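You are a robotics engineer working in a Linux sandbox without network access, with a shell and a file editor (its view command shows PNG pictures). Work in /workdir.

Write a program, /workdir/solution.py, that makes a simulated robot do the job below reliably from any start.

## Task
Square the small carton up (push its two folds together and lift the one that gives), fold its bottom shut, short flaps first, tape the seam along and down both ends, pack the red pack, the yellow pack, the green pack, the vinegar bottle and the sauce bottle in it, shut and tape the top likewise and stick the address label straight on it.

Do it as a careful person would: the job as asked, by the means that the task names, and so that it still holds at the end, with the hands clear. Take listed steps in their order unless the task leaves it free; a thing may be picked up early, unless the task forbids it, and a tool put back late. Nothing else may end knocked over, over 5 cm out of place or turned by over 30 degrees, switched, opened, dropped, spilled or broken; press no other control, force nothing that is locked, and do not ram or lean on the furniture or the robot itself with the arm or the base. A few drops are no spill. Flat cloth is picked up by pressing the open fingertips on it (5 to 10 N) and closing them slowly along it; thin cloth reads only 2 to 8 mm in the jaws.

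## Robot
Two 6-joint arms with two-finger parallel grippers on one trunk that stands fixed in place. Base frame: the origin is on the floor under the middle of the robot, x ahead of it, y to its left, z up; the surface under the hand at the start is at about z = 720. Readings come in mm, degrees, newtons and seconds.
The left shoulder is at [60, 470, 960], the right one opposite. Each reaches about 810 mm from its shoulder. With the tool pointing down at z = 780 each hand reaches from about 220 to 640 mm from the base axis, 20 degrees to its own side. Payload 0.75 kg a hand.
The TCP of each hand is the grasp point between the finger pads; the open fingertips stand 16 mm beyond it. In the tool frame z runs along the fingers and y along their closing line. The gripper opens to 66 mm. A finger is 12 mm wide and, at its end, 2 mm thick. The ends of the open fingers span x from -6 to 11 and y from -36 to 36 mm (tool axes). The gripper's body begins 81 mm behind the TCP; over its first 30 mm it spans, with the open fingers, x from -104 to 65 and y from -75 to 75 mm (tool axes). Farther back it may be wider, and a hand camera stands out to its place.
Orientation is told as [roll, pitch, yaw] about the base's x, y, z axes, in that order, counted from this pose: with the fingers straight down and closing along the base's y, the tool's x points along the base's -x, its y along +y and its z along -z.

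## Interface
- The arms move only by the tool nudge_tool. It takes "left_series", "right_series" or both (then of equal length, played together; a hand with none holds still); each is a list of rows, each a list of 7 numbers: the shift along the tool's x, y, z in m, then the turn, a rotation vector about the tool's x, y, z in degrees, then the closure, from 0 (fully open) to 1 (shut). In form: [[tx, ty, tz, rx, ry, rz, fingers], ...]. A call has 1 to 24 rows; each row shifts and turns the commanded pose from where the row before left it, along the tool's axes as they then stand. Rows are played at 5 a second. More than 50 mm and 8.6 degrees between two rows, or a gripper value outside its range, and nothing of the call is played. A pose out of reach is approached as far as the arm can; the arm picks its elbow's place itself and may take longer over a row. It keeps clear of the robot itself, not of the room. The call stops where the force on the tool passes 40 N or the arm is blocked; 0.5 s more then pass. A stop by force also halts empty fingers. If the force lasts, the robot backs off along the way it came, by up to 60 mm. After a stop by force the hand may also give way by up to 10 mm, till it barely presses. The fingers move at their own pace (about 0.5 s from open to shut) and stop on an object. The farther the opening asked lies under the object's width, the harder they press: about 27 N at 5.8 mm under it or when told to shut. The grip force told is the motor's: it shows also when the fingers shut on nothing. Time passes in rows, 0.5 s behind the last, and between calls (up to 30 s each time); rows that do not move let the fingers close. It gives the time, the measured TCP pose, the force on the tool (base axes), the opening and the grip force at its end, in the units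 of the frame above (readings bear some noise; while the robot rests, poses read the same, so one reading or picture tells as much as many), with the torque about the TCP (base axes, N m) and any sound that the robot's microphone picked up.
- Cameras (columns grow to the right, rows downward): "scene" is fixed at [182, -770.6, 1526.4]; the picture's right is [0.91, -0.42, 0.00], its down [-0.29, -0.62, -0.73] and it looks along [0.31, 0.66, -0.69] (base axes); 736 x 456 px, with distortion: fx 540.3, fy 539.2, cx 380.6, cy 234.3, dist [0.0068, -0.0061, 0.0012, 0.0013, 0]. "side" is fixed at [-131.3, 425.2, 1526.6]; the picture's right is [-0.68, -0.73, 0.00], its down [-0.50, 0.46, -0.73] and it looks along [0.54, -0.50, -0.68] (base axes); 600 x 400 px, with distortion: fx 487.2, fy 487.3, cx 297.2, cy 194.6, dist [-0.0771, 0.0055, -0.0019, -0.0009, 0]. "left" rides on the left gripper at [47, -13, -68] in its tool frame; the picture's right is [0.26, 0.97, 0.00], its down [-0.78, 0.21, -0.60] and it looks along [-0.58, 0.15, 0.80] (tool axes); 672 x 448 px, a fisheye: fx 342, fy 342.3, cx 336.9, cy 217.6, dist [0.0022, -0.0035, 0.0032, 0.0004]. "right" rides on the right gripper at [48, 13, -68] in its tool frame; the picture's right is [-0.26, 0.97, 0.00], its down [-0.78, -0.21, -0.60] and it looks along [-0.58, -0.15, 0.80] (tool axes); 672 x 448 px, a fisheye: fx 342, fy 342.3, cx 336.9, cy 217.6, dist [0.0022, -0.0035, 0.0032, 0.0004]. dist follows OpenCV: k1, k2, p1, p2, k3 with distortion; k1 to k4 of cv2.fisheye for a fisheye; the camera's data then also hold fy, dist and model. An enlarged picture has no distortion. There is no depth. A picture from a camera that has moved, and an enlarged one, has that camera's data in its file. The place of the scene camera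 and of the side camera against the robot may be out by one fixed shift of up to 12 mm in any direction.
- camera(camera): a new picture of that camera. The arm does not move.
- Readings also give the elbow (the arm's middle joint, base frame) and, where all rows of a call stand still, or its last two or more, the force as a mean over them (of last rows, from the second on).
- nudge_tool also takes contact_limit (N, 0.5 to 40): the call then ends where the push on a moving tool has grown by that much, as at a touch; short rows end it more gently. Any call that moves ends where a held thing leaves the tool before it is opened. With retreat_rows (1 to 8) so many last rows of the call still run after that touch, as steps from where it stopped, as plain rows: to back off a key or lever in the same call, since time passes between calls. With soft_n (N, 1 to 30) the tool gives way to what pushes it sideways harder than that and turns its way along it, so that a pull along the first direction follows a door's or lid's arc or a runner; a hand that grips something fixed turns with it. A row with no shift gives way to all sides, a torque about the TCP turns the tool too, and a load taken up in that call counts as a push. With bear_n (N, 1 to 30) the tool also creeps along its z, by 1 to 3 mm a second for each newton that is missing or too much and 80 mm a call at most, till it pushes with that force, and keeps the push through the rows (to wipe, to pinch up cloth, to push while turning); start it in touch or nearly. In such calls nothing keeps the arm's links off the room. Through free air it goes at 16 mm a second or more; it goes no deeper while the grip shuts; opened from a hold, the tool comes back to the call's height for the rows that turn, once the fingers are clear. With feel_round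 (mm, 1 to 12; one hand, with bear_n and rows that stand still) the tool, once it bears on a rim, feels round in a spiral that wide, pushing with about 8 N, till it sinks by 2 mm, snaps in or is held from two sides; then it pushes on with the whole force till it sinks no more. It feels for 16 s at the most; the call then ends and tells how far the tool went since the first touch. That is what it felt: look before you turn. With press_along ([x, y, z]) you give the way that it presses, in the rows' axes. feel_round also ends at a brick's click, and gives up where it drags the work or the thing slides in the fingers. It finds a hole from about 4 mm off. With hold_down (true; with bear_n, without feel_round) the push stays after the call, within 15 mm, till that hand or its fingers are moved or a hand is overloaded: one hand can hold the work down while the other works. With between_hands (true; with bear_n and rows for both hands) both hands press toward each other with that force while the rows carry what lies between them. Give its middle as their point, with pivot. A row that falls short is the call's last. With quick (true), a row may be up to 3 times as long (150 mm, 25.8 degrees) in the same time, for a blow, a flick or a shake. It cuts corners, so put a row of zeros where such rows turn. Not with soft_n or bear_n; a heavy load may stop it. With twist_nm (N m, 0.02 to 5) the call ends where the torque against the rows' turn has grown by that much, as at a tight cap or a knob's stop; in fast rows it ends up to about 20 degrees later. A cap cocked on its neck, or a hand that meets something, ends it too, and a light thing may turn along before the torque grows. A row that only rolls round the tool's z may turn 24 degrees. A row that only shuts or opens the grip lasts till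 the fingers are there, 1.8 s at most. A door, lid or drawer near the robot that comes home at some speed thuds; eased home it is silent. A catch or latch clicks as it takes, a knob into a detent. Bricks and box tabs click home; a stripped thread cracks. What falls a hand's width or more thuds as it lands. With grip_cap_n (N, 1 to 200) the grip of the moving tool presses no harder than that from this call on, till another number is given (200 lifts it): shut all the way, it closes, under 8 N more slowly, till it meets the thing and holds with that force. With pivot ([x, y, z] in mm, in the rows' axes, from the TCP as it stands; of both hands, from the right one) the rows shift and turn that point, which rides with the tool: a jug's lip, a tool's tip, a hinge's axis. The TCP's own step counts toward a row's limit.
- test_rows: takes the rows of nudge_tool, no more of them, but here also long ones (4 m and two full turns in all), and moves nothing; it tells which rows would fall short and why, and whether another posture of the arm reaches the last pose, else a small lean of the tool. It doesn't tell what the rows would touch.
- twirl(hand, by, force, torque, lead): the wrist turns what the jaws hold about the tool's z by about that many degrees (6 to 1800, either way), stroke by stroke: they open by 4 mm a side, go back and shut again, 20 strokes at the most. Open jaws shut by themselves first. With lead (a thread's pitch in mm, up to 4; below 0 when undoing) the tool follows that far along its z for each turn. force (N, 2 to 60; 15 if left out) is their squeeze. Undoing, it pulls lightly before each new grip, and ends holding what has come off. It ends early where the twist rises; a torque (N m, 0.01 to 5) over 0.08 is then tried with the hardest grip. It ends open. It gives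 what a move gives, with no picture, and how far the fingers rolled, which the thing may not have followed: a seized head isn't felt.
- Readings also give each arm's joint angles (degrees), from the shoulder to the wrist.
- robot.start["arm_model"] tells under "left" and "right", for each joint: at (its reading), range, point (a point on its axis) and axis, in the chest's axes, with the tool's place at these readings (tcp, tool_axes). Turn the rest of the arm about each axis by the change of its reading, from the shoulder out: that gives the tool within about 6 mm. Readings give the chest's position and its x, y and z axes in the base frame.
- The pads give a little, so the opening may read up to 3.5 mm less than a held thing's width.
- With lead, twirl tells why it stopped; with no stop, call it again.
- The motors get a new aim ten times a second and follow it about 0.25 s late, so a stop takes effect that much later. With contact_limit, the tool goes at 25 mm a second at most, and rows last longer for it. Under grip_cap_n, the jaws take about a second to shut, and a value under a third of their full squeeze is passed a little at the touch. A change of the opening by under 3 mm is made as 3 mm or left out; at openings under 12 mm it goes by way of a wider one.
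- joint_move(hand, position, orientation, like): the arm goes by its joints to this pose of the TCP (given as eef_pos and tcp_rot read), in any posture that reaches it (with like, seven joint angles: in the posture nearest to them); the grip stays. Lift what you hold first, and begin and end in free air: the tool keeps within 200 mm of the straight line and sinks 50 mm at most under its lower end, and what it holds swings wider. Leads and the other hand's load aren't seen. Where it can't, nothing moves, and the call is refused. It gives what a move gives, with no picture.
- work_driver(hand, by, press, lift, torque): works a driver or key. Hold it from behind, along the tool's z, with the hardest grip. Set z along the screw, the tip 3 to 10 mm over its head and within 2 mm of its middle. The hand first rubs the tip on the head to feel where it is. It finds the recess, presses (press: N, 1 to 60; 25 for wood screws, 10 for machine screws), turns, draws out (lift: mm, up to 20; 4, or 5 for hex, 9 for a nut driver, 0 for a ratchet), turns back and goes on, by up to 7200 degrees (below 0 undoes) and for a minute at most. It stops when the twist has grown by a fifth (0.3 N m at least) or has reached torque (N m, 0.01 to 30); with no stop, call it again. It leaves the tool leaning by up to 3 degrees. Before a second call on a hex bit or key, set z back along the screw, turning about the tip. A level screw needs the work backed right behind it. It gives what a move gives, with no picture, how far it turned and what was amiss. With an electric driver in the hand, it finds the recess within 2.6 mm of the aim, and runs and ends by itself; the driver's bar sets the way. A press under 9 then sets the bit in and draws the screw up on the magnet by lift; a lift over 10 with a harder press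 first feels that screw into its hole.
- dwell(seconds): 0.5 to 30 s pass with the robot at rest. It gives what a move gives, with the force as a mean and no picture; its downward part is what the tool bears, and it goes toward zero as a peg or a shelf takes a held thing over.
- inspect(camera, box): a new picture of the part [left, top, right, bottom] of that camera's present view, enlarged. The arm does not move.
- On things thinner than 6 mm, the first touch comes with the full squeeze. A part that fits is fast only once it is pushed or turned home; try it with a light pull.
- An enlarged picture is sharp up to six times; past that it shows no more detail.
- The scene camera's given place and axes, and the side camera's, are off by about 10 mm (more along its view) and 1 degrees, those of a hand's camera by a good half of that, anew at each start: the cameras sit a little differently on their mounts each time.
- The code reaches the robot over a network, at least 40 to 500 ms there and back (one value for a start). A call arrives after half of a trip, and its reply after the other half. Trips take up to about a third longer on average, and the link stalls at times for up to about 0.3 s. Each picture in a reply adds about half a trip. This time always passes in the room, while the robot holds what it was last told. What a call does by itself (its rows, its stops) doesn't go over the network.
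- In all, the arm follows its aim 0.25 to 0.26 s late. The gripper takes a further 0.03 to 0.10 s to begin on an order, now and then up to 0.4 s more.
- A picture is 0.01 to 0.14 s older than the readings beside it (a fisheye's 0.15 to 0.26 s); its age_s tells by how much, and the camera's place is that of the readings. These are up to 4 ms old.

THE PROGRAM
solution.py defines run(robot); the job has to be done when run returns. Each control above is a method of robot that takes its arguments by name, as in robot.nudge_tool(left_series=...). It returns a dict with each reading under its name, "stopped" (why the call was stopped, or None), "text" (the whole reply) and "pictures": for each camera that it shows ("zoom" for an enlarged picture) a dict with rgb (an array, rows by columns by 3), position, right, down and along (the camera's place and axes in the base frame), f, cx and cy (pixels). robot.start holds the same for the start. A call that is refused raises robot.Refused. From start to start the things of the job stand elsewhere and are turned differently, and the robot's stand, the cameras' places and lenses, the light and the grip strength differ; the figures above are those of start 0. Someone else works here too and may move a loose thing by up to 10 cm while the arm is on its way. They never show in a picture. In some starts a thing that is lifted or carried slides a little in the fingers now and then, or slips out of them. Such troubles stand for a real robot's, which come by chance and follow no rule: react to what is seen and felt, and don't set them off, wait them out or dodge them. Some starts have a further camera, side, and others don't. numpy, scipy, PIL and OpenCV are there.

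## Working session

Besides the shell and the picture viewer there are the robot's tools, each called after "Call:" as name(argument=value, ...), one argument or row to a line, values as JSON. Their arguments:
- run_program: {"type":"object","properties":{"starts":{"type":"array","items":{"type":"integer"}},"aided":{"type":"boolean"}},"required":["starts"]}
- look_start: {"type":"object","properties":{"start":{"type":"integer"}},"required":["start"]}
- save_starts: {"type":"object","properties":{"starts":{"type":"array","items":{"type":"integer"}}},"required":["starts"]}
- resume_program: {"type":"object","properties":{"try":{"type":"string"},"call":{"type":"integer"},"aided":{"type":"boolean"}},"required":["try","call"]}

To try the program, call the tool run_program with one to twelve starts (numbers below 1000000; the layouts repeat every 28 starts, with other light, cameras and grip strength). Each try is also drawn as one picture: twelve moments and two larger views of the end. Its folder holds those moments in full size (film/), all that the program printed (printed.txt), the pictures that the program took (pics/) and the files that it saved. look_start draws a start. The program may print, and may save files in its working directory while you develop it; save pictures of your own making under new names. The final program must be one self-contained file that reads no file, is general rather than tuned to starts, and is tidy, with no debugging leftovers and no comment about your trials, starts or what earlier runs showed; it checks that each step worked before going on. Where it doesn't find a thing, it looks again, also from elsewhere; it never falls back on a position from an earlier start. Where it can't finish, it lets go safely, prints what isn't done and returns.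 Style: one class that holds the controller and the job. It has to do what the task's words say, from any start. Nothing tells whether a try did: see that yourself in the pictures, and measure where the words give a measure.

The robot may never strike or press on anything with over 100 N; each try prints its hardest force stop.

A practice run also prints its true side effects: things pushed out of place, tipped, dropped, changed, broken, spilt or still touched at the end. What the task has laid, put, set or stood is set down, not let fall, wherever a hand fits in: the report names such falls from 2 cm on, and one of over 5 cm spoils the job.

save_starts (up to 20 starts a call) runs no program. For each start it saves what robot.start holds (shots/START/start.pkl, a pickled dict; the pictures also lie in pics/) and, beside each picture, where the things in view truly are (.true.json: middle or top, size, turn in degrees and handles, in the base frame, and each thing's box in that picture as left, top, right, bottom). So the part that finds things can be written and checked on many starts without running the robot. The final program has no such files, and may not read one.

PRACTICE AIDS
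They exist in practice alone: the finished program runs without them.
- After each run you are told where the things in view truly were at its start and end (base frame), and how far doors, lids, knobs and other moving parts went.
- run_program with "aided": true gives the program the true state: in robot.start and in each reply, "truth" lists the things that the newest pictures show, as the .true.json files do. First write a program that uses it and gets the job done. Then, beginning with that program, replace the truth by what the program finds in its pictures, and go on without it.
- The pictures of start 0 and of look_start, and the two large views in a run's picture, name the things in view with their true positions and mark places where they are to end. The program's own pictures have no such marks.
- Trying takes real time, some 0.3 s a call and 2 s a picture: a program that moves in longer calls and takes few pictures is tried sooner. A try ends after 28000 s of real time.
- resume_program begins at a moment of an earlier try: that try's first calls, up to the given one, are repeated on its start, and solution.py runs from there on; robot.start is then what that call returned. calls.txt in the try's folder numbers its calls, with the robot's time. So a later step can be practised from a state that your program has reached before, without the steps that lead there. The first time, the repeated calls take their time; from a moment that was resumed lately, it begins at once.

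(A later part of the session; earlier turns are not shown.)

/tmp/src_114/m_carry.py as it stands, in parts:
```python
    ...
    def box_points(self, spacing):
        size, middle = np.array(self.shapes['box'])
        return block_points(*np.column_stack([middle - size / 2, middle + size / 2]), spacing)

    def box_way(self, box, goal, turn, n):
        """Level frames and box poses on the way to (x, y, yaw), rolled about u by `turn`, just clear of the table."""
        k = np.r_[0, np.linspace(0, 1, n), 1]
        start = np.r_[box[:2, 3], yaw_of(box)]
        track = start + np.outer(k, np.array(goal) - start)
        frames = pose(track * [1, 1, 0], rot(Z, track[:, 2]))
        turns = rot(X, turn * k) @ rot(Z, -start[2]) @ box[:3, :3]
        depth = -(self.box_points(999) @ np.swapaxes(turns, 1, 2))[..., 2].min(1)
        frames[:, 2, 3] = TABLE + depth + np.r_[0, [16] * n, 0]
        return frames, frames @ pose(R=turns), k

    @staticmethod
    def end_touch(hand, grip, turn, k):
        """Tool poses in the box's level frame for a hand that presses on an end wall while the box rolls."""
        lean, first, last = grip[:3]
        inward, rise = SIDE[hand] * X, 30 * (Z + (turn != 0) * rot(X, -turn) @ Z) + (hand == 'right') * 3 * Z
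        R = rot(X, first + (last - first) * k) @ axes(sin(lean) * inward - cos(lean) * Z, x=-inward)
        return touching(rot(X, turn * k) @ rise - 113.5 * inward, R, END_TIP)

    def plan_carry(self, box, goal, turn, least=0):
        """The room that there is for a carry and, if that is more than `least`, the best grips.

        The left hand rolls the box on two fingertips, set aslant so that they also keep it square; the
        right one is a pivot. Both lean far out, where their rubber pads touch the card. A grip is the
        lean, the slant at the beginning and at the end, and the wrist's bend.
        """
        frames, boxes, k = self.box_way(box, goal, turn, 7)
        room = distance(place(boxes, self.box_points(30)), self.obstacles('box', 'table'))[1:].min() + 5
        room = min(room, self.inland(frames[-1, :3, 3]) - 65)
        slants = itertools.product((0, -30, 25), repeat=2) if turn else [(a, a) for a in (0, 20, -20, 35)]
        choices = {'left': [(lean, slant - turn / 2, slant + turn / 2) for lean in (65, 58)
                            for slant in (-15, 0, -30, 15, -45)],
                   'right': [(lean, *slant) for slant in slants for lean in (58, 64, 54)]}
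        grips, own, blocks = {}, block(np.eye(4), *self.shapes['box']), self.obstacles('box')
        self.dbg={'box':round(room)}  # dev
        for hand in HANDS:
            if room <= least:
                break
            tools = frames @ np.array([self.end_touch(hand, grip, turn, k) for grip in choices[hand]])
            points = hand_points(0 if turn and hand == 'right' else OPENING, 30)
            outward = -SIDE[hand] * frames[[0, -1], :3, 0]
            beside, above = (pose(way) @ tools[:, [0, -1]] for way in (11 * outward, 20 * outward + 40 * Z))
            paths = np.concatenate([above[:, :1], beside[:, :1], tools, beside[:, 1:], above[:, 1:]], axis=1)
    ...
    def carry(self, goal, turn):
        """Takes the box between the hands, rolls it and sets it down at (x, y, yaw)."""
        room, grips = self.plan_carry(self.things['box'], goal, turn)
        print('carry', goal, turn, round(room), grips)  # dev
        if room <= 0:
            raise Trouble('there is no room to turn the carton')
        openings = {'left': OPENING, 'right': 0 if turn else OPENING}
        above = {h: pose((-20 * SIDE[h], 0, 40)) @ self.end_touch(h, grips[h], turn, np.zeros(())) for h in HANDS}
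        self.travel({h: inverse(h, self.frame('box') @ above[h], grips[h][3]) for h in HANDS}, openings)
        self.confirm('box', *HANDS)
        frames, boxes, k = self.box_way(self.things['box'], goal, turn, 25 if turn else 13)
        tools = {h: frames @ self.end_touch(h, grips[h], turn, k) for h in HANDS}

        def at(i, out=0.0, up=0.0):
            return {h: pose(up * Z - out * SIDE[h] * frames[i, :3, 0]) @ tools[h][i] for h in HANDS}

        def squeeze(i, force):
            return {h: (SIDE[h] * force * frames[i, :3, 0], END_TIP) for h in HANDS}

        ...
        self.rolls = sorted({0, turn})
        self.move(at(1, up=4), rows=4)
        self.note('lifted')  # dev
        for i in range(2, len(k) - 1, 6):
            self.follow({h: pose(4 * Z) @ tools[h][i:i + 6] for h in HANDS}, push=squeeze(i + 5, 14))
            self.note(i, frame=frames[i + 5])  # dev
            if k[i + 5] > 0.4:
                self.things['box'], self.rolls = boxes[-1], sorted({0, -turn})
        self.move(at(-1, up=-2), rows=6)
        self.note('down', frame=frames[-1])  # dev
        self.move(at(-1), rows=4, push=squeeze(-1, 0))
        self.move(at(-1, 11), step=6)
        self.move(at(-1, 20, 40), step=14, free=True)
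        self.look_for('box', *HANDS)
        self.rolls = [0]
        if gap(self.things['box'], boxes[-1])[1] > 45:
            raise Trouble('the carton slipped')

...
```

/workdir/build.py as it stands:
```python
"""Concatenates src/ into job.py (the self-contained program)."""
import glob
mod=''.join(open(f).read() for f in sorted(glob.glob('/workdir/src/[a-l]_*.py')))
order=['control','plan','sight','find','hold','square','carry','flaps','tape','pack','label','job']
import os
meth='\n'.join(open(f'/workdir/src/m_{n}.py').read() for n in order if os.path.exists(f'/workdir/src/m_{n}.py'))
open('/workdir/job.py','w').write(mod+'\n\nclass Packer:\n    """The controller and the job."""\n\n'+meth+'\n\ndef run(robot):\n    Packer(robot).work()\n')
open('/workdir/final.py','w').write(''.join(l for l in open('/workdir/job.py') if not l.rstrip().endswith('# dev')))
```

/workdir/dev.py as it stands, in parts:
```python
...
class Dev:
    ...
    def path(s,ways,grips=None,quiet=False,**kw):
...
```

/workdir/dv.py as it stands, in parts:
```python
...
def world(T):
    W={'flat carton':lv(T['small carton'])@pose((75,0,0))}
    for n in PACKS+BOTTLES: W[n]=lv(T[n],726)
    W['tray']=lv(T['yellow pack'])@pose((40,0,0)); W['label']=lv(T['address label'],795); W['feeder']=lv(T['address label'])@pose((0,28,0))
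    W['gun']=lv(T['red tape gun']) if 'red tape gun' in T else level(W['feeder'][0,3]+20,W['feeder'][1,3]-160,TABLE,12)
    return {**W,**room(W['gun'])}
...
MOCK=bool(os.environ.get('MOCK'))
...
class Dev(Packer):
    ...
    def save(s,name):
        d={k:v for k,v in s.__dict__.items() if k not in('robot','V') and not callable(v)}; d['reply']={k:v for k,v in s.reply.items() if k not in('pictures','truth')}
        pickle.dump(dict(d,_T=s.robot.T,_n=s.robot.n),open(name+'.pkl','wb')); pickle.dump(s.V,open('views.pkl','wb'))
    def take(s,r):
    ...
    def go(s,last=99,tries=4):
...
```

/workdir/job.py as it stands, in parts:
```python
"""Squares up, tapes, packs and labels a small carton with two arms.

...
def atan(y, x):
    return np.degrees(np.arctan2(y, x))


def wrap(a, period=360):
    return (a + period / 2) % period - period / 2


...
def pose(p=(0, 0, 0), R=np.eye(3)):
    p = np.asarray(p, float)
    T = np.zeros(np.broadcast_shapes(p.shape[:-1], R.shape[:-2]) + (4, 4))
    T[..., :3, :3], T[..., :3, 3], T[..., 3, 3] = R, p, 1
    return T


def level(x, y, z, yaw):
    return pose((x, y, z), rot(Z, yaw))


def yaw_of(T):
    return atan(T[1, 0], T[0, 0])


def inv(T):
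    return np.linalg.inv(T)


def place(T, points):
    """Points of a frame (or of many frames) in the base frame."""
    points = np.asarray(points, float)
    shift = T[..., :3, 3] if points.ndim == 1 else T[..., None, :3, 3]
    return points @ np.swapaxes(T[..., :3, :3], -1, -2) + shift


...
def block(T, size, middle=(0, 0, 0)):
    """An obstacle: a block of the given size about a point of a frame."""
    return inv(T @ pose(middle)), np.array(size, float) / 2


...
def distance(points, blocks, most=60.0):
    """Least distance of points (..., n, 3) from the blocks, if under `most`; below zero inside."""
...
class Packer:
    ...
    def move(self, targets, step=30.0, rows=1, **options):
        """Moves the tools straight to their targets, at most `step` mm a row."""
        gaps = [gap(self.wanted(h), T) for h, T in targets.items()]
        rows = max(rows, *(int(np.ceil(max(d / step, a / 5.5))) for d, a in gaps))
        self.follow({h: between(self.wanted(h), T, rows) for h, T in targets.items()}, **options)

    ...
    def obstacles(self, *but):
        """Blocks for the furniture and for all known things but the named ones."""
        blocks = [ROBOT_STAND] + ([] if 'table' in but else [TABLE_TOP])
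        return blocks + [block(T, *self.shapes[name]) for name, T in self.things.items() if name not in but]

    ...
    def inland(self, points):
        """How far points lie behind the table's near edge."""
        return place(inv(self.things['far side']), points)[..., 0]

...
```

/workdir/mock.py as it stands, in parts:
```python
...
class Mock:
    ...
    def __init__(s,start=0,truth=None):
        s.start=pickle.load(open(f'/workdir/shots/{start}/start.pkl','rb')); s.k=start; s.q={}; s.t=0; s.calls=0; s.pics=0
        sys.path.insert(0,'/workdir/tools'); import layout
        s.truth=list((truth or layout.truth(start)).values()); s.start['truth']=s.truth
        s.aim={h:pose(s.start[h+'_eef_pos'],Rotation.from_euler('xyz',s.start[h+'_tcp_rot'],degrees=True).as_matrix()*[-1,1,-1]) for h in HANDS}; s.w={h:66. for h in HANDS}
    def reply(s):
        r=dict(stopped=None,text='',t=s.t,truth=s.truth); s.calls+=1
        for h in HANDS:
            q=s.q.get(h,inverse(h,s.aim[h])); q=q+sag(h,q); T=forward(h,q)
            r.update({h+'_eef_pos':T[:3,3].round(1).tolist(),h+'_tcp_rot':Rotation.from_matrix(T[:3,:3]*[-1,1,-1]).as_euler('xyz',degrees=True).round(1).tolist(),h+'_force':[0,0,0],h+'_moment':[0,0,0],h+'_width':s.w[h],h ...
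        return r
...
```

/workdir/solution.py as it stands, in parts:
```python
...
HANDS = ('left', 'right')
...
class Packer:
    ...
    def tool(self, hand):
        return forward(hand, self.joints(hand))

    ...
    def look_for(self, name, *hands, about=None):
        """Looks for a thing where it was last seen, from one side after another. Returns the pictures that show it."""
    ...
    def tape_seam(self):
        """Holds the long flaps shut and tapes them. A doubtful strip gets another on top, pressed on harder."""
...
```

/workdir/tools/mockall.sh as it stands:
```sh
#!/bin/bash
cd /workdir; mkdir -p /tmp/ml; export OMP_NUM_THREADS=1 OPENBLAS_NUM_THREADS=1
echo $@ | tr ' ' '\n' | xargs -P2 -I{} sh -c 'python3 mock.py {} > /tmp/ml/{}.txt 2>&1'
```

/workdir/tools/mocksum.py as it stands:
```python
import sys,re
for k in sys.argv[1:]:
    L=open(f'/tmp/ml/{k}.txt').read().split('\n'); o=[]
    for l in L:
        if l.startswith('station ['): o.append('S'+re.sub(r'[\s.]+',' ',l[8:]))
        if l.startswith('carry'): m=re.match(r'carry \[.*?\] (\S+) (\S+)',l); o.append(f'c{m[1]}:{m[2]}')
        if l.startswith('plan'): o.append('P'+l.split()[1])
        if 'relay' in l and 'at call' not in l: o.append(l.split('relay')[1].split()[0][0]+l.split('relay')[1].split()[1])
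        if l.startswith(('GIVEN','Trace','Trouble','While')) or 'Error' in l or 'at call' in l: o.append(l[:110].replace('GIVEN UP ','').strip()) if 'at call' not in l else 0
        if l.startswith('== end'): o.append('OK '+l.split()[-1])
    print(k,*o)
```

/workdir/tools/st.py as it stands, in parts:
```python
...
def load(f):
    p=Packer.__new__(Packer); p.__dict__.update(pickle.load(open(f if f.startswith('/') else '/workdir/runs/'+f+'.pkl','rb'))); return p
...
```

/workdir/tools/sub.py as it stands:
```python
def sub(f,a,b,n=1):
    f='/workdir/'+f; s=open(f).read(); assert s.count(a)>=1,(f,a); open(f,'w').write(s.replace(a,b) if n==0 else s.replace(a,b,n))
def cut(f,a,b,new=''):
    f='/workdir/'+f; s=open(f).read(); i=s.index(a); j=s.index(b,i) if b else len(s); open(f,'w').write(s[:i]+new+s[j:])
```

View /workdir/view/m.png

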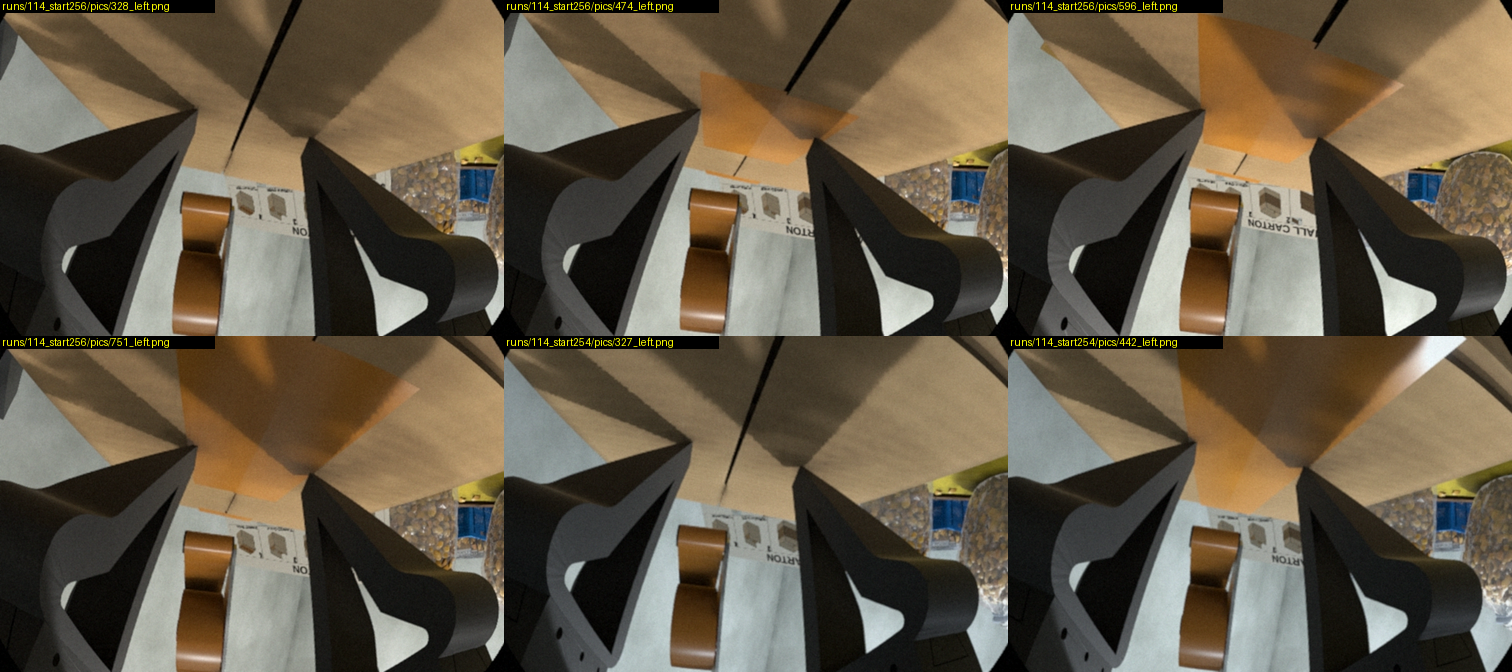

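```bash
cd /workdir; cat > /tmp/tilt.py <<'E'
import re,glob,pickle,sys
sys.path.insert(0,'/workdir')
from job import *
np.set_printoptions(precision=1,suppress=True,linewidth=170)
for f in sorted(glob.glob('runs/10[378]_*/log.txt')+glob.glob('runs/110*/log.txt')):
    try: V=pickle.load(open(f.replace('log.txt','views.pkl'),'rb'))
    except Exception: continue
    L=open(f).read().split('\n')
    for i,l in enumerate(L):
        if l.startswith('   grip '):
            n=int(L[i-1].split()[0])+1; g=[float(x) for x in re.findall(r'-?\d+\.?\d*',l)]
            v=[v for v in V if v['n']==n and v['hand']=='left']
            if not v or 'red tape gun' not in v[0]['truth']: continue
            v=v[0]; t=v['truth']['red tape gun']; c=v['truth'].get('small carton')
            B=v['things']['box']; F=level(*B[:3,3],yaw_of(B))
            Ft=level(*c['centre'],c['yaw']); w=np.sign(B[2,2]); 
            cw=75*np.sign((inv(F)@Ft)[1,3]); Ft=level(*c['centre'],yaw_of(F)+wrap(c['yaw']-yaw_of(F),180))@pose((0,-cw,0))
            ce,h=place(inv(Ft),t['centre']),place(inv(Ft),t['handles'][0])
            tilt=atan(ce[1]-h[1],h[2]-ce[2]); roller=ce[1]+(ce[1]-h[1])*140/92
            sil=next((x for x in L[i+1:i+40] if x.startswith(('silence','   grip'))),'')
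            snaps=sum('snap' in x for x in L[i+1:i+21])
            print(f.split('/')[1],n,'fit z %5.1f rx %4.1f ry %4.1f'%(g[3],g[4],g[5]),'| true tilt %5.1f cen %5.1f roller %5.1f'%(tilt,ce[1],roller),'| box err %4.1f'%(inv(Ft)@F)[1,3],'| dtilt %5.1f droll %5.1f'%(tilt-g[5],roller+g[3]),sil[:12],'SNAP'*snaps)
E
python3 /tmp/tilt.py
```

```text
(no output)
```

```bash
cd /workdir; python3 - <<'E'
import pickle
V=pickle.load(open('runs/110_start241/views.pkl','rb'))
L=open('runs/110_start241/log.txt').read().split('\n')
print('\n'.join(l[:150] for l in L[388:394]))
for v in V:
    if v['step']==12: print(v['n'],v['hand'],[k for k in v['truth'] if 'gun' in k or k=='small carton'])
E
```

```text
   saw box [1014] 0.44 at [ 385 -100  792] -42 moved [-2.9  0.2  1.3] -0.2 err [-0.7  3.9  2. ] 0.5 sh 0 [87 86 49 47 90 90 90 90] | btf:48 ftf:52 ltf
      1025 [152 100  82   0   0] 0 roller [154.    0.1 102.4] F [ 2  7 -2] w 21.8 | [435, -49, 790] -42 90
   grip 0.25 [-1.3 -0.3  7.5] [ 0.1 -2.6 -0. ]
      1028 [150  12  82   0   0] 0 roller [152.8  -0.5  18.7] F [ 1  0 -2] w 21.8 | [435, -49, 790] -42 90
      1029 [134  12  82   0   0] 0 roller [135.5  -0.2  13.6] F [ 2  6 -4] w 21.8 | [435, -49, 790] -42 90
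      1030 [124  12  82  -6   0] -2 roller [117.3   0.1  11. ] F [ 7  6 -3] w 22.2 | [435, -49, 790] -42 90 heard: rip
1002 right ['small carton', 'red tape gun']
1014 left ['small carton', 'red tape gun']
1027 left ['small carton', 'red tape gun']
1096 left ['small carton']
1097 right ['small carton']
1101 right ['small carton', 'red tape gun']
1104 right ['small carton', 'red tape gun']
1111 right ['small carton', 'red tape gun']
1124 left ['small carton', 'red tape gun']
1138 left ['small carton', 'red tape gun']
1203 left ['small carton']
1204 right ['small carton']
```

```bash
cd /workdir; sed -i "s/v\['n'\]==n and/n<=v['n']<=n+1 and/" /tmp/tilt.py; python3 /tmp/tilt.py | cut -c1-160
```

```text
107_start196 265 fit z   8.1 rx  0.1 ry -2.7 | true tilt  -2.9 cen   2.8 roller  -4.2 | box err  3.8 | dtilt  -0.2 droll   3.9 silence 42 
107_start196 910 fit z  11.9 rx  0.1 ry -3.2 | true tilt  -3.8 cen  -2.2 roller -11.2 | box err -1.6 | dtilt  -0.6 droll   0.7 silence 60 
107_start198 260 fit z  -6.4 rx  0.1 ry  1.9 | true tilt   2.6 cen   5.4 roller  11.6 | box err  1.4 | dtilt   0.7 droll   5.2 silence 44 
107_start198 895 fit z  -5.1 rx  0.2 ry  1.4 | true tilt   2.3 cen   2.9 roller   8.4 | box err -4.0 | dtilt   0.9 droll   3.3 silence 61 
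107_start200 319 fit z   3.4 rx -0.0 ry -0.3 | true tilt  -0.3 cen   3.8 roller   3.0 | box err  7.8 | dtilt  -0.0 droll   6.4 silence 42 
107_start200 954 fit z   3.7 rx  0.0 ry -0.1 | true tilt   0.7 cen  -0.2 roller   1.5 | box err  1.2 | dtilt   0.8 droll   5.2 silence 60 
107_start201 300 fit z   9.3 rx  0.1 ry -3.1 | true tilt  -3.7 cen   1.8 roller  -7.0 | box err  7.6 | dtilt  -0.6 droll   2.3 silence 44 
107_start201 925 fit z   5.7 rx  0.1 ry -2.0 | true tilt  -2.8 cen  -1.7 roller  -8.4 | box err  2.7 | dtilt  -0.8 droll  -2.7 silence 44 
107_start202 256 fit z  -2.2 rx  0.5 ry  0.8 | true tilt   0.9 cen   4.9 roller   7.1 | box err  2.3 | dtilt   0.1 droll   4.9 silence 44 
107_start202 889 fit z   3.7 rx  0.2 ry -1.2 | true tilt  -0.9 cen   0.8 roller  -1.4 | box err -2.8 | dtilt   0.3 droll   2.3 silence 60 
107_start205 257 fit z  10.7 rx -0.1 ry -3.2 | true tilt  -3.4 cen   3.5 roller  -4.5 | box err  8.6 | dtilt  -0.2 droll   6.2 silence 43 
107_start205 868 fit z   7.7 rx -0.1 ry -2.6 | true tilt  -3.5 cen  -4.0 roller -12.4 | box err  1.9 | dtilt  -0.9 droll  -4.7 silence 44 
107_start206 264 fit z   9.4 rx  0.1 ry -2.6 | true tilt  -2.9 cen   3.1 roller  -3.7 | box err 12.3 | dtilt  -0.3 droll   5.7 silence 60 
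107_start206 912 fit z -20.9 rx  0.1 ry  0.7 | true tilt   1.3 cen  19.1 roller  22.2 | box err  4.7 | dtilt   0.6 droll   1.3 silence 53 
107_start208 289 fit z   6.6 rx  0.1 ry -2.3 | true tilt  -2.6 cen   4.6 roller  -1.6 | box err  5.9 | dtilt  -0.3 droll   5.0 silence 59 
107_start208 918 fit z   9.6 rx  0.1 ry -2.8 | true tilt  -2.8 cen   1.8 roller  -4.8 | box err  0.4 | dtilt   0.0 droll   4.8 silence 49 
107_start210 289 fit z  -4.4 rx -0.0 ry  1.7 | true tilt   2.0 cen   5.6 roller  10.4 | box err  0.6 | dtilt   0.3 droll   6.0 silence 61 
107_start210 430 fit z  -3.5 rx -0.1 ry  1.5 | true tilt   1.6 cen   9.9 roller  13.7 | box err  3.2 | dtilt   0.1 droll  10.2 silence 44 
107_start210 1156 fit z  -3.8 rx -0.1 ry  1.7 | true tilt   2.3 cen  -0.8 roller   4.7 | box err -5.4 | dtilt   0.6 droll   0.9 silence 60 
107_start211 262 fit z  -5.1 rx  0.1 ry  1.8 | true tilt   1.2 cen   9.4 roller  12.4 | box err  4.3 | dtilt  -0.6 droll   7.3 silence 44 
107_start211 878 fit z  -6.5 rx  0.2 ry  2.4 | true tilt   2.6 cen   7.4 roller  13.6 | box err -1.3 | dtilt   0.2 droll   7.1 silence 44 
107_start212 263 fit z   2.1 rx -0.1 ry  0.7 | true tilt  -0.1 cen   0.4 roller   0.2 | box err  2.3 | dtilt  -0.8 droll   2.3 silence 42 
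107_start212 1002 fit z   8.3 rx  0.0 ry -2.3 | true tilt  -3.1 cen  -2.7 roller -10.2 | box err -1.5 | dtilt  -0.8 droll  -1.9 silence 43 
107_start213 253 fit z   0.3 rx  0.2 ry  1.2 | true tilt   1.9 cen   5.3 roller   9.9 | box err  8.3 | dtilt   0.7 droll  10.2    grip 0.30 
107_start213 343 fit z  -2.3 rx  0.1 ry  1.1 | true tilt   1.9 cen   8.2 roller  12.8 | box err 11.8 | dtilt   0.8 droll  10.5    grip 0.24 SNAP
107_start213 442 fit z   3.7 rx  0.0 ry -9.6 | true tilt  -9.4 cen  30.8 roller   8.5 | box err  9.9 | dtilt   0.2 droll  12.2  
110_start224 278 fit z  11.4 rx  0.0 ry -3.5 | true tilt  -4.2 cen  -0.2 roller -10.1 | box err  4.0 | dtilt  -0.7 droll   1.3 silence 17 
110_start224 930 fit z  11.3 rx  0.0 ry -3.4 | true tilt  -3.9 cen  -3.3 roller -12.5 | box err -2.4 | dtilt  -0.5 droll  -1.2 silence 60 
110_start226 251 fit z   3.9 rx  0.1 ry -0.3 | true tilt  -0.4 cen  -1.3 roller  -2.3 | box err  0.8 | dtilt  -0.1 droll   1.6 silence 44 
110_start226 890 fit z  -1.2 rx  0.0 ry  0.7 | true tilt   1.5 cen  -0.6 roller   2.9 | box err -5.0 | dtilt   0.8 droll   1.7 silence 44 
110_start236 291 fit z  12.4 rx -0.0 ry -3.0 | true tilt  -2.9 cen   4.9 roller  -2.0 | box err  5.8 | dtilt   0.1 droll  10.4 silence 59 
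110_start236 932 fit z   7.7 rx -0.0 ry -2.2 | true tilt  -2.4 cen   0.4 roller  -5.2 | box err  0.6 | dtilt  -0.2 droll   2.5 silence 44 
110_start237 268 fit z  -3.4 rx  0.0 ry  1.3 | true tilt   0.9 cen   5.2 roller   7.4 | box err  5.2 | dtilt  -0.4 droll   4.0 silence 60 Traceback (most recent call last):
  File "/tmp/tilt.py", line 16, in <module>
    Ft=level(*c['centre'],c['yaw']); w=np.sign(B[2,2]);
              ~^^^^^^^^^^
TypeError: 'NoneType' object is not subscriptable
```

```bash
cd /workdir; sed -i "s/            B=v\['things'\]/            if c is None: continue\n            B=v['things']/" /tmp/tilt.py; sed -i "s#glob.glob('runs/10\[378\]_\*/log.txt')+##" /tmp/tilt.py;  python3 /tmp/tilt.py | tail -18 | cut -c5-160; cat src/m_sight.py | sed -n 1,122p
```

```text
start238 323 fit z  11.5 rx -0.2 ry -2.9 | true tilt  -2.7 cen   2.2 roller  -4.2 | box err  0.2 | dtilt   0.2 droll   7.3 silence 67 
start238 1035 fit z  12.6 rx -0.2 ry -2.6 | true tilt  -1.8 cen  -5.2 roller  -9.5 | box err -5.5 | dtilt   0.8 droll   3.1 silence 44 
start239 253 fit z  -3.8 rx -0.0 ry  1.5 | true tilt   2.3 cen   5.2 roller  10.7 | box err  1.3 | dtilt   0.8 droll   6.9 silence 36 
start239 901 fit z  -4.7 rx  0.0 ry  1.9 | true tilt   1.3 cen   1.3 roller   4.5 | box err -3.2 | dtilt  -0.6 droll  -0.2 silence 61 
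start240 295 fit z  -1.4 rx -0.1 ry  1.3 | true tilt   0.9 cen   7.0 roller   9.2 | box err  5.0 | dtilt  -0.4 droll   7.8 silence 45 SNAP
start240 414 fit z  -3.3 rx  0.2 ry  1.2 | true tilt   1.5 cen   7.4 roller  10.9 | box err  7.1 | dtilt   0.3 droll   7.6 silence 44 SNAP
start240 536 fit z  -4.3 rx  0.0 ry  1.6 | true tilt   1.5 cen   8.2 roller  11.7 | box err  6.0 | dtilt  -0.1 droll   7.4 silence 43 
start240 1272 fit z  -5.1 rx -0.1 ry  1.8 | true tilt   1.9 cen   2.2 roller   6.6 | box err -0.3 | dtilt   0.1 droll   1.5 silence 44 
start241 265 fit z  -1.7 rx  0.2 ry  0.5 | true tilt   0.9 cen   3.0 roller   5.1 | box err 10.8 | dtilt   0.4 droll   3.4 silence 59 
start241 1026 fit z   7.5 rx  0.1 ry -2.6 | true tilt  -2.4 cen  -1.7 roller  -7.5 | box err  4.1 | dtilt   0.2 droll   0.0 silence 147 SNAP
start241 1137 fit z   5.8 rx  0.1 ry -1.9 | true tilt  -1.9 cen   0.6 roller  -4.0 | box err  4.1 | dtilt  -0.0 droll   1.8 silence 61 
start242 259 fit z   6.4 rx -0.1 ry -1.3 | true tilt  -1.6 cen   2.8 roller  -1.0 | box err 10.0 | dtilt  -0.3 droll   5.4 silence 43 
start242 890 fit z   1.3 rx -0.1 ry  0.6 | true tilt   1.7 cen   3.0 roller   7.1 | box err  5.2 | dtilt   1.1 droll   8.4 silence 44 
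start243 287 fit z  -0.3 rx -0.1 ry  0.6 | true tilt   0.5 cen   1.5 roller   2.7 | box err  4.9 | dtilt  -0.1 droll   2.4 silence 59 
start243 906 fit z   2.6 rx  0.0 ry -0.4 | true tilt   0.3 cen  -3.2 roller  -2.4 | box err -1.5 | dtilt   0.7 droll   0.2 silence 44 
start244 252 fit z   7.3 rx  0.1 ry -3.2 | true tilt  -3.5 cen   5.0 roller  -3.4 | box err  8.2 | dtilt  -0.3 droll   3.9 silence 43 
start244 890 fit z   7.2 rx  0.1 ry -2.8 | true tilt  -2.3 cen  -1.1 roller  -6.6 | box err  2.4 | dtilt   0.5 droll   0.6 silence 103 SNAP
start244 995 fit z   6.9 rx  0.1 ry -3.1 | true tilt  -2.8 cen  -0.9 roller  -7.6 | box err  2.7 | dtilt   0.3 droll  -0.7 silence 43 
    # ------------------------------------------------------------------ cameras

    def photos(self, *hands):
        """Pictures of the hands' cameras, with the arms at rest."""
        self.drive({h: [self.goal[h]] for h in hands})
        return [self.view_of(h, self.robot.camera(camera=h)['pictures'][h]) for h in hands]

    def view_of(self, hand, picture):
        given = pose(picture['position'], axes(picture['along'], x=np.array(picture['right'])))
        view = {'rgb': picture['rgb'], 'hand': hand, 'dist': np.array(picture['dist']),
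                'focal': np.array([picture['f'], picture['fy']]), 'centre': np.array([picture['cx'], picture['cy']]),
                'read': self.joints(hand) - self.zero[hand] - BACKLASH * self.sense[hand],
                'seat': inv(self.read_pose(hand)) @ given, 'opening': self.reply[hand + '_width']}
        self.seat[hand] = view['seat']
        view['image'] = past_fingers(self.locate(view), self.gains[hand])
        return view

    def locate(self, view, slack=0.0):
        """Gives a picture the pose that follows from the present calibration."""
        hand = view['hand']
        view['joints'] = view['read'] + self.zero[hand] + slack
        view['tool'] = forward(hand, view['joints'])
        view['pose'] = view['tool'] @ self.mount[hand] @ view['seat']
        return view

    def calibrate(self, views):
        """Finds the joints' zero errors and the cameras' seats from points seen in pairs of pictures.

        Each picture also gets a little slack of its own in every joint. Returns the number of
        point pairs that agree with the result.
        """
        found, pairs = [features(view) for view in views], []
        for i, j in itertools.combinations(range(len(views)), 2):
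            a, b = matches(found[i], found[j])
            moved = length(a - b) > 6
            if moved.sum() >= 8:
                pairs.append((i, j, sight_lines(views[i], a[moved]), sight_lines(views[j], b[moved])))
        steady = {}
        for hand in HANDS:
            own = [view for view in views if view['hand'] == hand]
            steady[hand] = dict(own[0], grey=np.percentile([v['rgb'].mean(2) for v in own], 70, axis=0).astype('f'))
        spread = np.array(([2, 1, 1, 4, 3, 3] + [5, 5, 5, 0.3, 0.3, 0.3]) * 2 + [0.08] * 6 * len(views))
        state, agreeing = np.zeros(len(spread)), 0
        for tolerance in [30, 20, 14, 10, 7, 5, 3.5, 2.5, 2, 1.5, 1.2, 1, 0.8] + [0.7] * 7:
            effects = self.apply_calibration(views, state)
            normal, gradient, agreeing = np.diag(spread ** -2.0), state / spread ** 2, 0
            for i, j, a, b in pairs:
                A, B = views[i]['pose'], views[j]['pose']
                a, b, base = a @ A[:3, :3].T, b @ B[:3, :3].T, B[:3, 3] - A[:3, 3]
                e, across = unit(base), np.cross(a, b)
                scale = views[i]['focal'][0] / np.hypot(length(np.cross(a, e)), length(np.cross(b, e)))
                miss = across @ e * scale
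                slide = (across - np.outer(across @ e, e)) / length(base)
                rows = (np.hstack([-slide, np.radians(np.cross(a, np.cross(b, e)))]) @ effects[i]
                        + np.hstack([slide, np.radians(np.cross(b, np.cross(e, a)))]) @ effects[j]) * scale[:, None]
                weight = 1 / (1 + (miss / tolerance) ** 2) ** 2 / tolerance ** 2
                normal += rows.T * weight @ rows
                gradient += rows.T @ (weight * miss)
                agreeing += np.sum(np.abs(miss) < 1)
            for hand, first in zip(HANDS, (6, 18)) if tolerance < 2 else ():
                miss, rows = self.finger_misses(steady[hand], 12 if tolerance > 1 else 5)
                weight = 0.5 / (1 + (miss / tolerance / 3) ** 2)
                normal[first:first + 6, first:first + 6] += rows.T * weight @ rows
                gradient[first:first + 6] += rows.T @ (weight * miss)
            state -= np.linalg.solve(normal, gradient)
        self.apply_calibration(views, state)
        return agreeing

    def apply_calibration(self, views, state):
        """Adopts a calibration and tells how each camera pose changes with each of its numbers."""
        for hand, part in zip(HANDS, state[:24].reshape(2, 12)):
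            self.goal[hand] = self.goal[hand] + part[:6] - self.zero[hand]
            self.zero[hand] = part[:6].copy()
            eye = next(view['seat'][:3, 3] for view in views if view['hand'] == hand)
            self.mount[hand] = pose(eye + part[6:9], rot(part[9:])) @ pose(-eye)
        effects = np.zeros((len(views), 6, len(state)))
        for k, view in enumerate(views):
            own, first = slice(24 + 6 * k, 30 + 6 * k), 12 * HANDS.index(view['hand'])
            self.locate(view, state[own])
            J = jacobian(view['hand'], view['joints'], view['pose'][:3, 3])
            effects[k][:, own] = effects[k][:, first:first + 6] = J
            effects[k][:, first + 6:first + 12] = np.kron(np.eye(2), view['tool'][:3, :3])
        return effects

    def finger_misses(self, view, reach):
        """How far the fingers' outline is drawn from where it is seen, and how the camera's seat changes that."""
        view = dict(view, pose=self.mount[view['hand']] @ view['seat'])
        points, ways = along(np.concatenate([FINGER_OUTLINE, FINGER_OUTLINE[:, ::-1] * [1, -1, 1]]), 3)
        grey, uv, normal = cross_sections(view, view['grey'], points, ways, reach)
        offset, _ = peaks(ndimage.gaussian_filter1d(np.nan_to_num(grey), 1.5, axis=1, order=1))
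        arms = np.radians(points - view['pose'][:3, 3])
        changes = [X, Y, Z] + [np.cross(e, arms) for e in (X, Y, Z)]
        return -offset, np.stack([((pixels(view, points - c) - uv) * normal).sum(1) for c in changes], axis=1)

    def viewpoint(self, hand, target, away, bearing, height):
        """A posture from which a hand's camera sees a point past the fingers, from about this bearing and height."""
        tries = np.array(list(itertools.product((0, -20, 20, -40, 40, -70, 70), (0, 15, -12, 30), (1, 0.85, 1.2),
                                                range(-120, 121, 30))))
        turn, rise, far, roll = tries.T
        up = np.minimum(height + rise, 88)
        back = np.column_stack([cos(bearing + turn) * cos(up), sin(bearing + turn) * cos(up), sin(up)])
        camera = pose(target + away * far[:, None] * back, axes(-back, y=X) @ rot(Z, roll) @ rot(X, -14))
        q = inverse(hand, camera @ inv(self.mount[hand] @ self.seat[hand]))
        cost = np.abs(turn) / 2 + np.abs(rise) / 1.5 + 40 * np.abs(far - 1) + length(q - REST) / 12
        order = np.flatnonzero(joint_room(q[:, None]) > 8)
        order = order[np.argsort(cost[order])][:60]
        room = self.clearance({hand: q[order]}, self.obstacles()).min(0) if len(order) else np.zeros(1)
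        if room.max() < 20:
            return None
        return q[order[np.argmax(room >= min(room.max(), 45))]]

    def look(self, target, away, bearings, height):
        """Pictures of a point; `bearings` tells for each hand from which side."""
        postures = {h: q for h, bearing in bearings.items()
                    for q in [self.viewpoint(h, target, away, bearing, height)] if q is not None}
        if len(postures) > 1 and apart(*postures.values()) < 30:
            return [view for h in postures for view in self.look(target, away, {h: bearings[h]}, height)]
        postures = {h: q for h, q in postures.items() if self.route({h: q}, self.obstacles())}
        if not postures:
            return []
        self.travel(postures, opening={h: OPENING for h in postures if not len(self.held[h])})
        return self.photos(*postures)
```

```bash
cd /workdir; tail -12 mock.py; cat > /tmp/ed.py <<'E'
import sys; sys.path.insert(0,'/workdir/tools')
from sub import *
sub('src/m_carry.py',"""        room = distance(place(boxes, self.box_points(30)), self.obstacles('box', 'table'))[1:].min() + 5
        room = min(room, self.inland(frames[-1, :3, 3]) - 65)
""","""        spare = distance(place(boxes, self.box_points(30)), self.obstacles('box', 'table'))[1:].min()
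        room = min(0.6 * spare + 1, self.inland(frames[-1, :3, 3]) - 65)
""")
sub('src/m_carry.py',"self.dbg={'box':round(room)}  # dev","self.dbg={'box':round(spare)}  # dev")
sub('src/m_carry.py',"print('carry', goal, turn, round(room), grips)  # dev","print('carry', goal, turn, f\"{round(room)}/{self.dbg['box']}\", grips)  # dev")
E
python3 /tmp/ed.py
```

```text
        assert len(n)==1 and 1<=max(n)<=24,n
        s.t+=.5+.2*max(n); return s.reply()
    def joint_move(s,hand,position,orientation,like):
        s.aim[hand]=pose(position,Rotation.from_euler('xyz',orientation,degrees=True).as_matrix()*[-1,1,-1]); s.q[hand]=np.delete(like,2); s.t+=2; return s.reply()
    def dwell(s,seconds): s.t+=seconds; return s.reply()
    def camera(s,camera): s.pics+=1; return dict(stopped=None,text='',pictures={camera:copy.deepcopy(s.start['pictures'][camera])},truth=s.truth)
    def inspect(s,camera,box): s.pics+=1; return dict(stopped=None,text='',pictures={'zoom':copy.deepcopy(s.start['pictures'][camera])},truth=s.truth)
if __name__=='__main__':
    os.environ['MOCK']='1'
    import runpy; os.makedirs('/tmp/mock',exist_ok=True); os.chdir('/tmp/mock'); os.environ['MOCK']='1'
    for a in sys.argv[1:] or ['0']:
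        os.makedirs('/tmp/mock/'+a,exist_ok=True); os.chdir('/tmp/mock/'+a); m=Mock(int(a)); runpy.run_path('/workdir/solution.py')['run'](m); sys.stdout=sys.__stdout__; print('start',a,'calls',m.calls,'pics',m.pics,'t',round(m.t))
```

```bash
cd /workdir; sed -i "s#runpy.run_path('/workdir/solution.py')#runpy.run_path(os.environ.get('ENTRY','/workdir/solution.py'))#" mock.py
cat > /tmp/entry7.py <<'E'
import sys; sys.path.insert(0,'/workdir')
from dv import *
@guard
def run(robot): Dev(robot).go(last=7,tries=4)
E
cat >> dv.py <<'E'
def _truegun(s,box):
    T={t['name']:t for t in s.robot.last.get('truth',[])}; t=T.get('red tape gun'); c=T.get('small carton') or s.robot.T.get('small carton')
    if not t or not c: return ''
    Ft=level(*c['centre'],yaw_of(box)+wrap(c['yaw']-yaw_of(box),180)); Ft=Ft@pose((0,75*np.sign((inv(Ft)@box)[1,3]),0))
    ce,h=place(inv(Ft),t['centre']),place(inv(Ft),t['handles'][0]); tool=place(inv(Ft),s.tool('right')[:3,3])
    fl=[round(x['now'],1) for n,x in sorted(T.items()) if 'now' in x and 'flap' in n and x['now']>45 and x['centre'][2]>c['centre'][2]+40]
    return f"TRUE c{ce} h{h} tcp{tool} tilt {t['tilt']} yaw {wrap(t['yaw']-yaw_of(Ft),180):.0f} foot {t['foot_top_z'][0]-Ft[2,3]:.0f} box {c['centre'][2]:.0f} {c['tilt']} {fl} aside {s.aside:.1f}"
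_gn=Dev.gunnote
def _gunnote(s,tag,box,grip):
    if MOCK: return
    _gn(s,tag,box,grip); print('            ',_truegun(s,box),'M',np.round(100*box[:3,:3].T@s.reply['right_moment']).astype(int))
Dev.gunnote=_gunnote
E
tools/sol <<'E'
@guard
def run(robot):
    p=Dev(robot)
    if os.getcwd().endswith('249'): return p.go(last=6,tries=2)
    p.go(last=4,tries=2)
    if p.first<4: return
    p.is_taped=lambda: True
    for k in range(3):
        print('== strip',k,'call',p.robot.n,'t',p.reply['t']); p.firmness=1.0; p.bad_strips=2; p.save(f'strip{k}')
        p.tape_seam()
        if k<2: p.look_for('box',*HANDS)
    p.save('send')
E
(export ENTRY=/tmp/entry7.py; nice -n 15 tools/mockall.sh 25 $(seq 0 24) 26 27 > /dev/null 2>&1 &) ; sleep 45; python3 tools/mocksum.py 25 0
```

```text
25 P28 S[340 -70 -36 ] 10 c-90:14/22 c0:10/15 S[415 -70 -41 ] 1 c90:10/14 c90:1/-1 l15 OK 24
0 P23 P23 S[ 370 -100 -41 ] 18 c-90:14/21 S[ 385 -160 -41 ] 14 c-90:14/24 c-90:20/31 l16 OK 13
```

```bash
cd /workdir; pkill -f mockall; pkill -f mock.py; pkill xargs; cat > /tmp/ed.py <<'E'
import sys; sys.path.insert(0,'/workdir/tools')
from sub import *
sub('src/m_carry.py',"""        return frames, frames @ pose(R=turns), k
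""","""        return frames, frames @ pose(R=turns), k

    def carry_way(self, box, goal, turn, n):
        \"\"\"The box's way, bent to the left as far as a corner would else swing down on the label's feeder.\"\"\"
        frames, boxes, k = self.box_way(box, goal, turn, n)
        feeder = block(self.things['feeder'], *self.shapes['feeder'])
        spare = distance(place(boxes[k > 0.5], self.box_points(30)), [feeder])
        swerve = np.clip(min(spare[-1], 18) - spare.min(), 0, 24) * np.minimum(k / 0.6, 1)
        swerve[-1] = 0
        return pose(np.outer(swerve, Y)) @ frames, pose(np.outer(swerve, Y)) @ boxes, k
""")
sub('src/m_carry.py',"frames, boxes, k = self.box_way(box, goal, turn, 7)","frames, boxes, k = self.carry_way(box, goal, turn, 7)")
sub('src/m_carry.py',"frames, boxes, k = self.box_way(self.things['box'], goal, turn, 25 if turn else 13)","frames, boxes, k = self.carry_way(self.things['box'], goal, turn, 25 if turn else 13)")
sub('src/m_carry.py',"""        self.move(at(-1, up=-2), rows=6)
""","""        self.move(at(-1, up=20), step=5)
        self.move(at(-1, up=-2), rows=6)
""")
E
python3 /tmp/ed.py; python3 build.py; grep -n "def distance" -A12 src/*.py | cut -c1-150; export ENTRY=/tmp/entry7.py; tools/mockall.sh 25 21; python3 tools/mocksum.py 25 21
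```

```text
src/d_shapes.py:40:def distance(points, blocks, most=60.0):
src/d_shapes.py-41-    """Least distance of points (..., n, 3) from the blocks, if under `most`; below zero inside."""
src/d_shapes.py-42-    least, middle = np.full(points.shape[:-2], most), points.mean(-2)
src/d_shapes.py-43-    radius = length(points - middle[..., None, :]).max(-1)
src/d_shapes.py-44-    for each in blocks:
src/d_shapes.py-45-        close = outside(middle, *each) - radius < least
src/d_shapes.py-46-        least[close] = np.minimum(least[close], outside(points[close], *each).min(-1))
src/d_shapes.py-47-    return least
src/d_shapes.py-48-
src/d_shapes.py-49-
src/d_shapes.py-50-def joint_room(q):
src/d_shapes.py-51-    """Degrees left to a joint limit or a straight wrist, or mm to full stretch, for each path (..., n, 6)."""
src/d_shapes.py-52-    reach = (UPPER_ARM + FOREARM) * (1 - cos(np.maximum(q[..., 2] - atan(ELBOW_OFFSET, UPPER_ARM), 0) / 2))
25 P28 S[340 -70 -36 ] 10 c-90:14/22 c0:10/15 S[415 -70 -41 ] 4 c90:10/14 c90:4/6 l15 OK 25
21 P25 P25 S[ 370 -100 -41 ] 14 c-90:16/25 c0:14/22 S[ 370 -175 -41 ] 12 c-90:14/36 c-90:12/39 l23 OK 12
```

```bash
cd /workdir; cat > /tmp/ed.py <<'E'
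import sys; sys.path.insert(0,'/workdir/tools')
from sub import *
sub('src/m_carry.py',"""        spare = distance(place(boxes[k > 0.5], self.box_points(30)), [feeder])
        swerve = np.clip(min(spare[-1], 18) - spare.min(), 0, 24) * np.minimum(k / 0.6, 1)
""","""        spare = distance(place(boxes[k > 0.5], self.box_points(30)), [feeder]).min()
        swerve = np.clip(16 - spare, 0, 25) * (turn != 0) * np.minimum(k / 0.6, 1)
""")
sub('src/m_carry.py',"room = min(0.6 * spare + 1, self.inland","room = min(np.interp(spare, [-2, 8, 12, 60], [0, 6, 17, 65]), self.inland")
sub('src/m_carry.py',"self.dbg={'box':round(spare)}  # dev","self.dbg={'box':round(distance(place(boxes, self.box_points(30)), self.obstacles('box', 'table'))[1:-1].min())}  # dev")
E
python3 /tmp/ed.py; python3 build.py; export ENTRY=/tmp/entry7.py; tools/mockall.sh 25 21; python3 tools/mocksum.py 25 21; (nice -n 15 tools/mockall.sh $(seq 0 20) 22 23 24 26 27 > /dev/null 2>&1 &); head -20 solution.py
```

```text
25 P28 S[340 -70 -36 ] 20 c-90:27/22 c0:20/15 S[370 -85 -41 ] 5 c-90:13/10 c-90:5/8 l8 r20 OK 27
21 P25 P25 S[ 370 -100 -41 ] 19 c-90:15/11 S[ 370 -175 -41 ] 12 c-90:14/36 c-90:12/39 l23 OK 13
import sys; sys.path.insert(0,'/workdir')
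from dv import *
@guard
def run(robot):
    p=Dev(robot)
    if os.getcwd().endswith('249'): return p.go(last=6,tries=2)
    p.go(last=4,tries=2)
    if p.first<4: return
    p.is_taped=lambda: True
    for k in range(3):
        print('== strip',k,'call',p.robot.n,'t',p.reply['t']); p.firmness=1.0; p.bad_strips=2; p.save(f'strip{k}')
        p.tape_seam()
        if k<2: p.look_for('box',*HANDS)
    p.save('send')
```

```bash
cd /workdir; pkill -f mockall; pkill xargs; pkill -f mock.py; cat > /tmp/ed.py <<'E'
import sys; sys.path.insert(0,'/workdir/tools')
from sub import *
cut('src/m_carry.py',"        spare = distance(place(boxes, self.box_points(30)), self.obstacles('box', 'table'))[1:].min()","        slants =","""        spare = distance(place(boxes, self.box_points(30)), self.obstacles('box', 'table'))
        room = min(np.interp(spare[1:-1].min(), [-2, 8, 12, 60], [0, 6, 17, 65]), spare[-1] + 4,
                   self.inland(frames[-1, :3, 3]) - 65)
""")
sub('src/m_carry.py',"self.dbg={'box':round(distance(place(boxes, self.box_points(30)), self.obstacles('box', 'table'))[1:-1].min())}  # dev","self.dbg={'box':round(spare[1:-1].min())}  # dev")
E
python3 /tmp/ed.py; python3 build.py; export ENTRY=/tmp/entry7.py; tools/mockall.sh 25 21; python3 tools/mocksum.py 25 21; (nice -n 15 tools/mockall.sh $(seq 0 20) 22 23 24 26 27 > /dev/null 2>&1 &)
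```

```text
25 P28 S[340 -70 -36 ] 20 c-90:27/22 c0:20/15 S[415 -70 -41 ] 10 c90:13/10 c90:10/13 l15 OK 21
21 P25 P25 S[ 370 -100 -41 ] 19 c-90:15/11 S[ 370 -175 -41 ] 12 c-90:14/36 c-90:12/39 l23 OK 11
```

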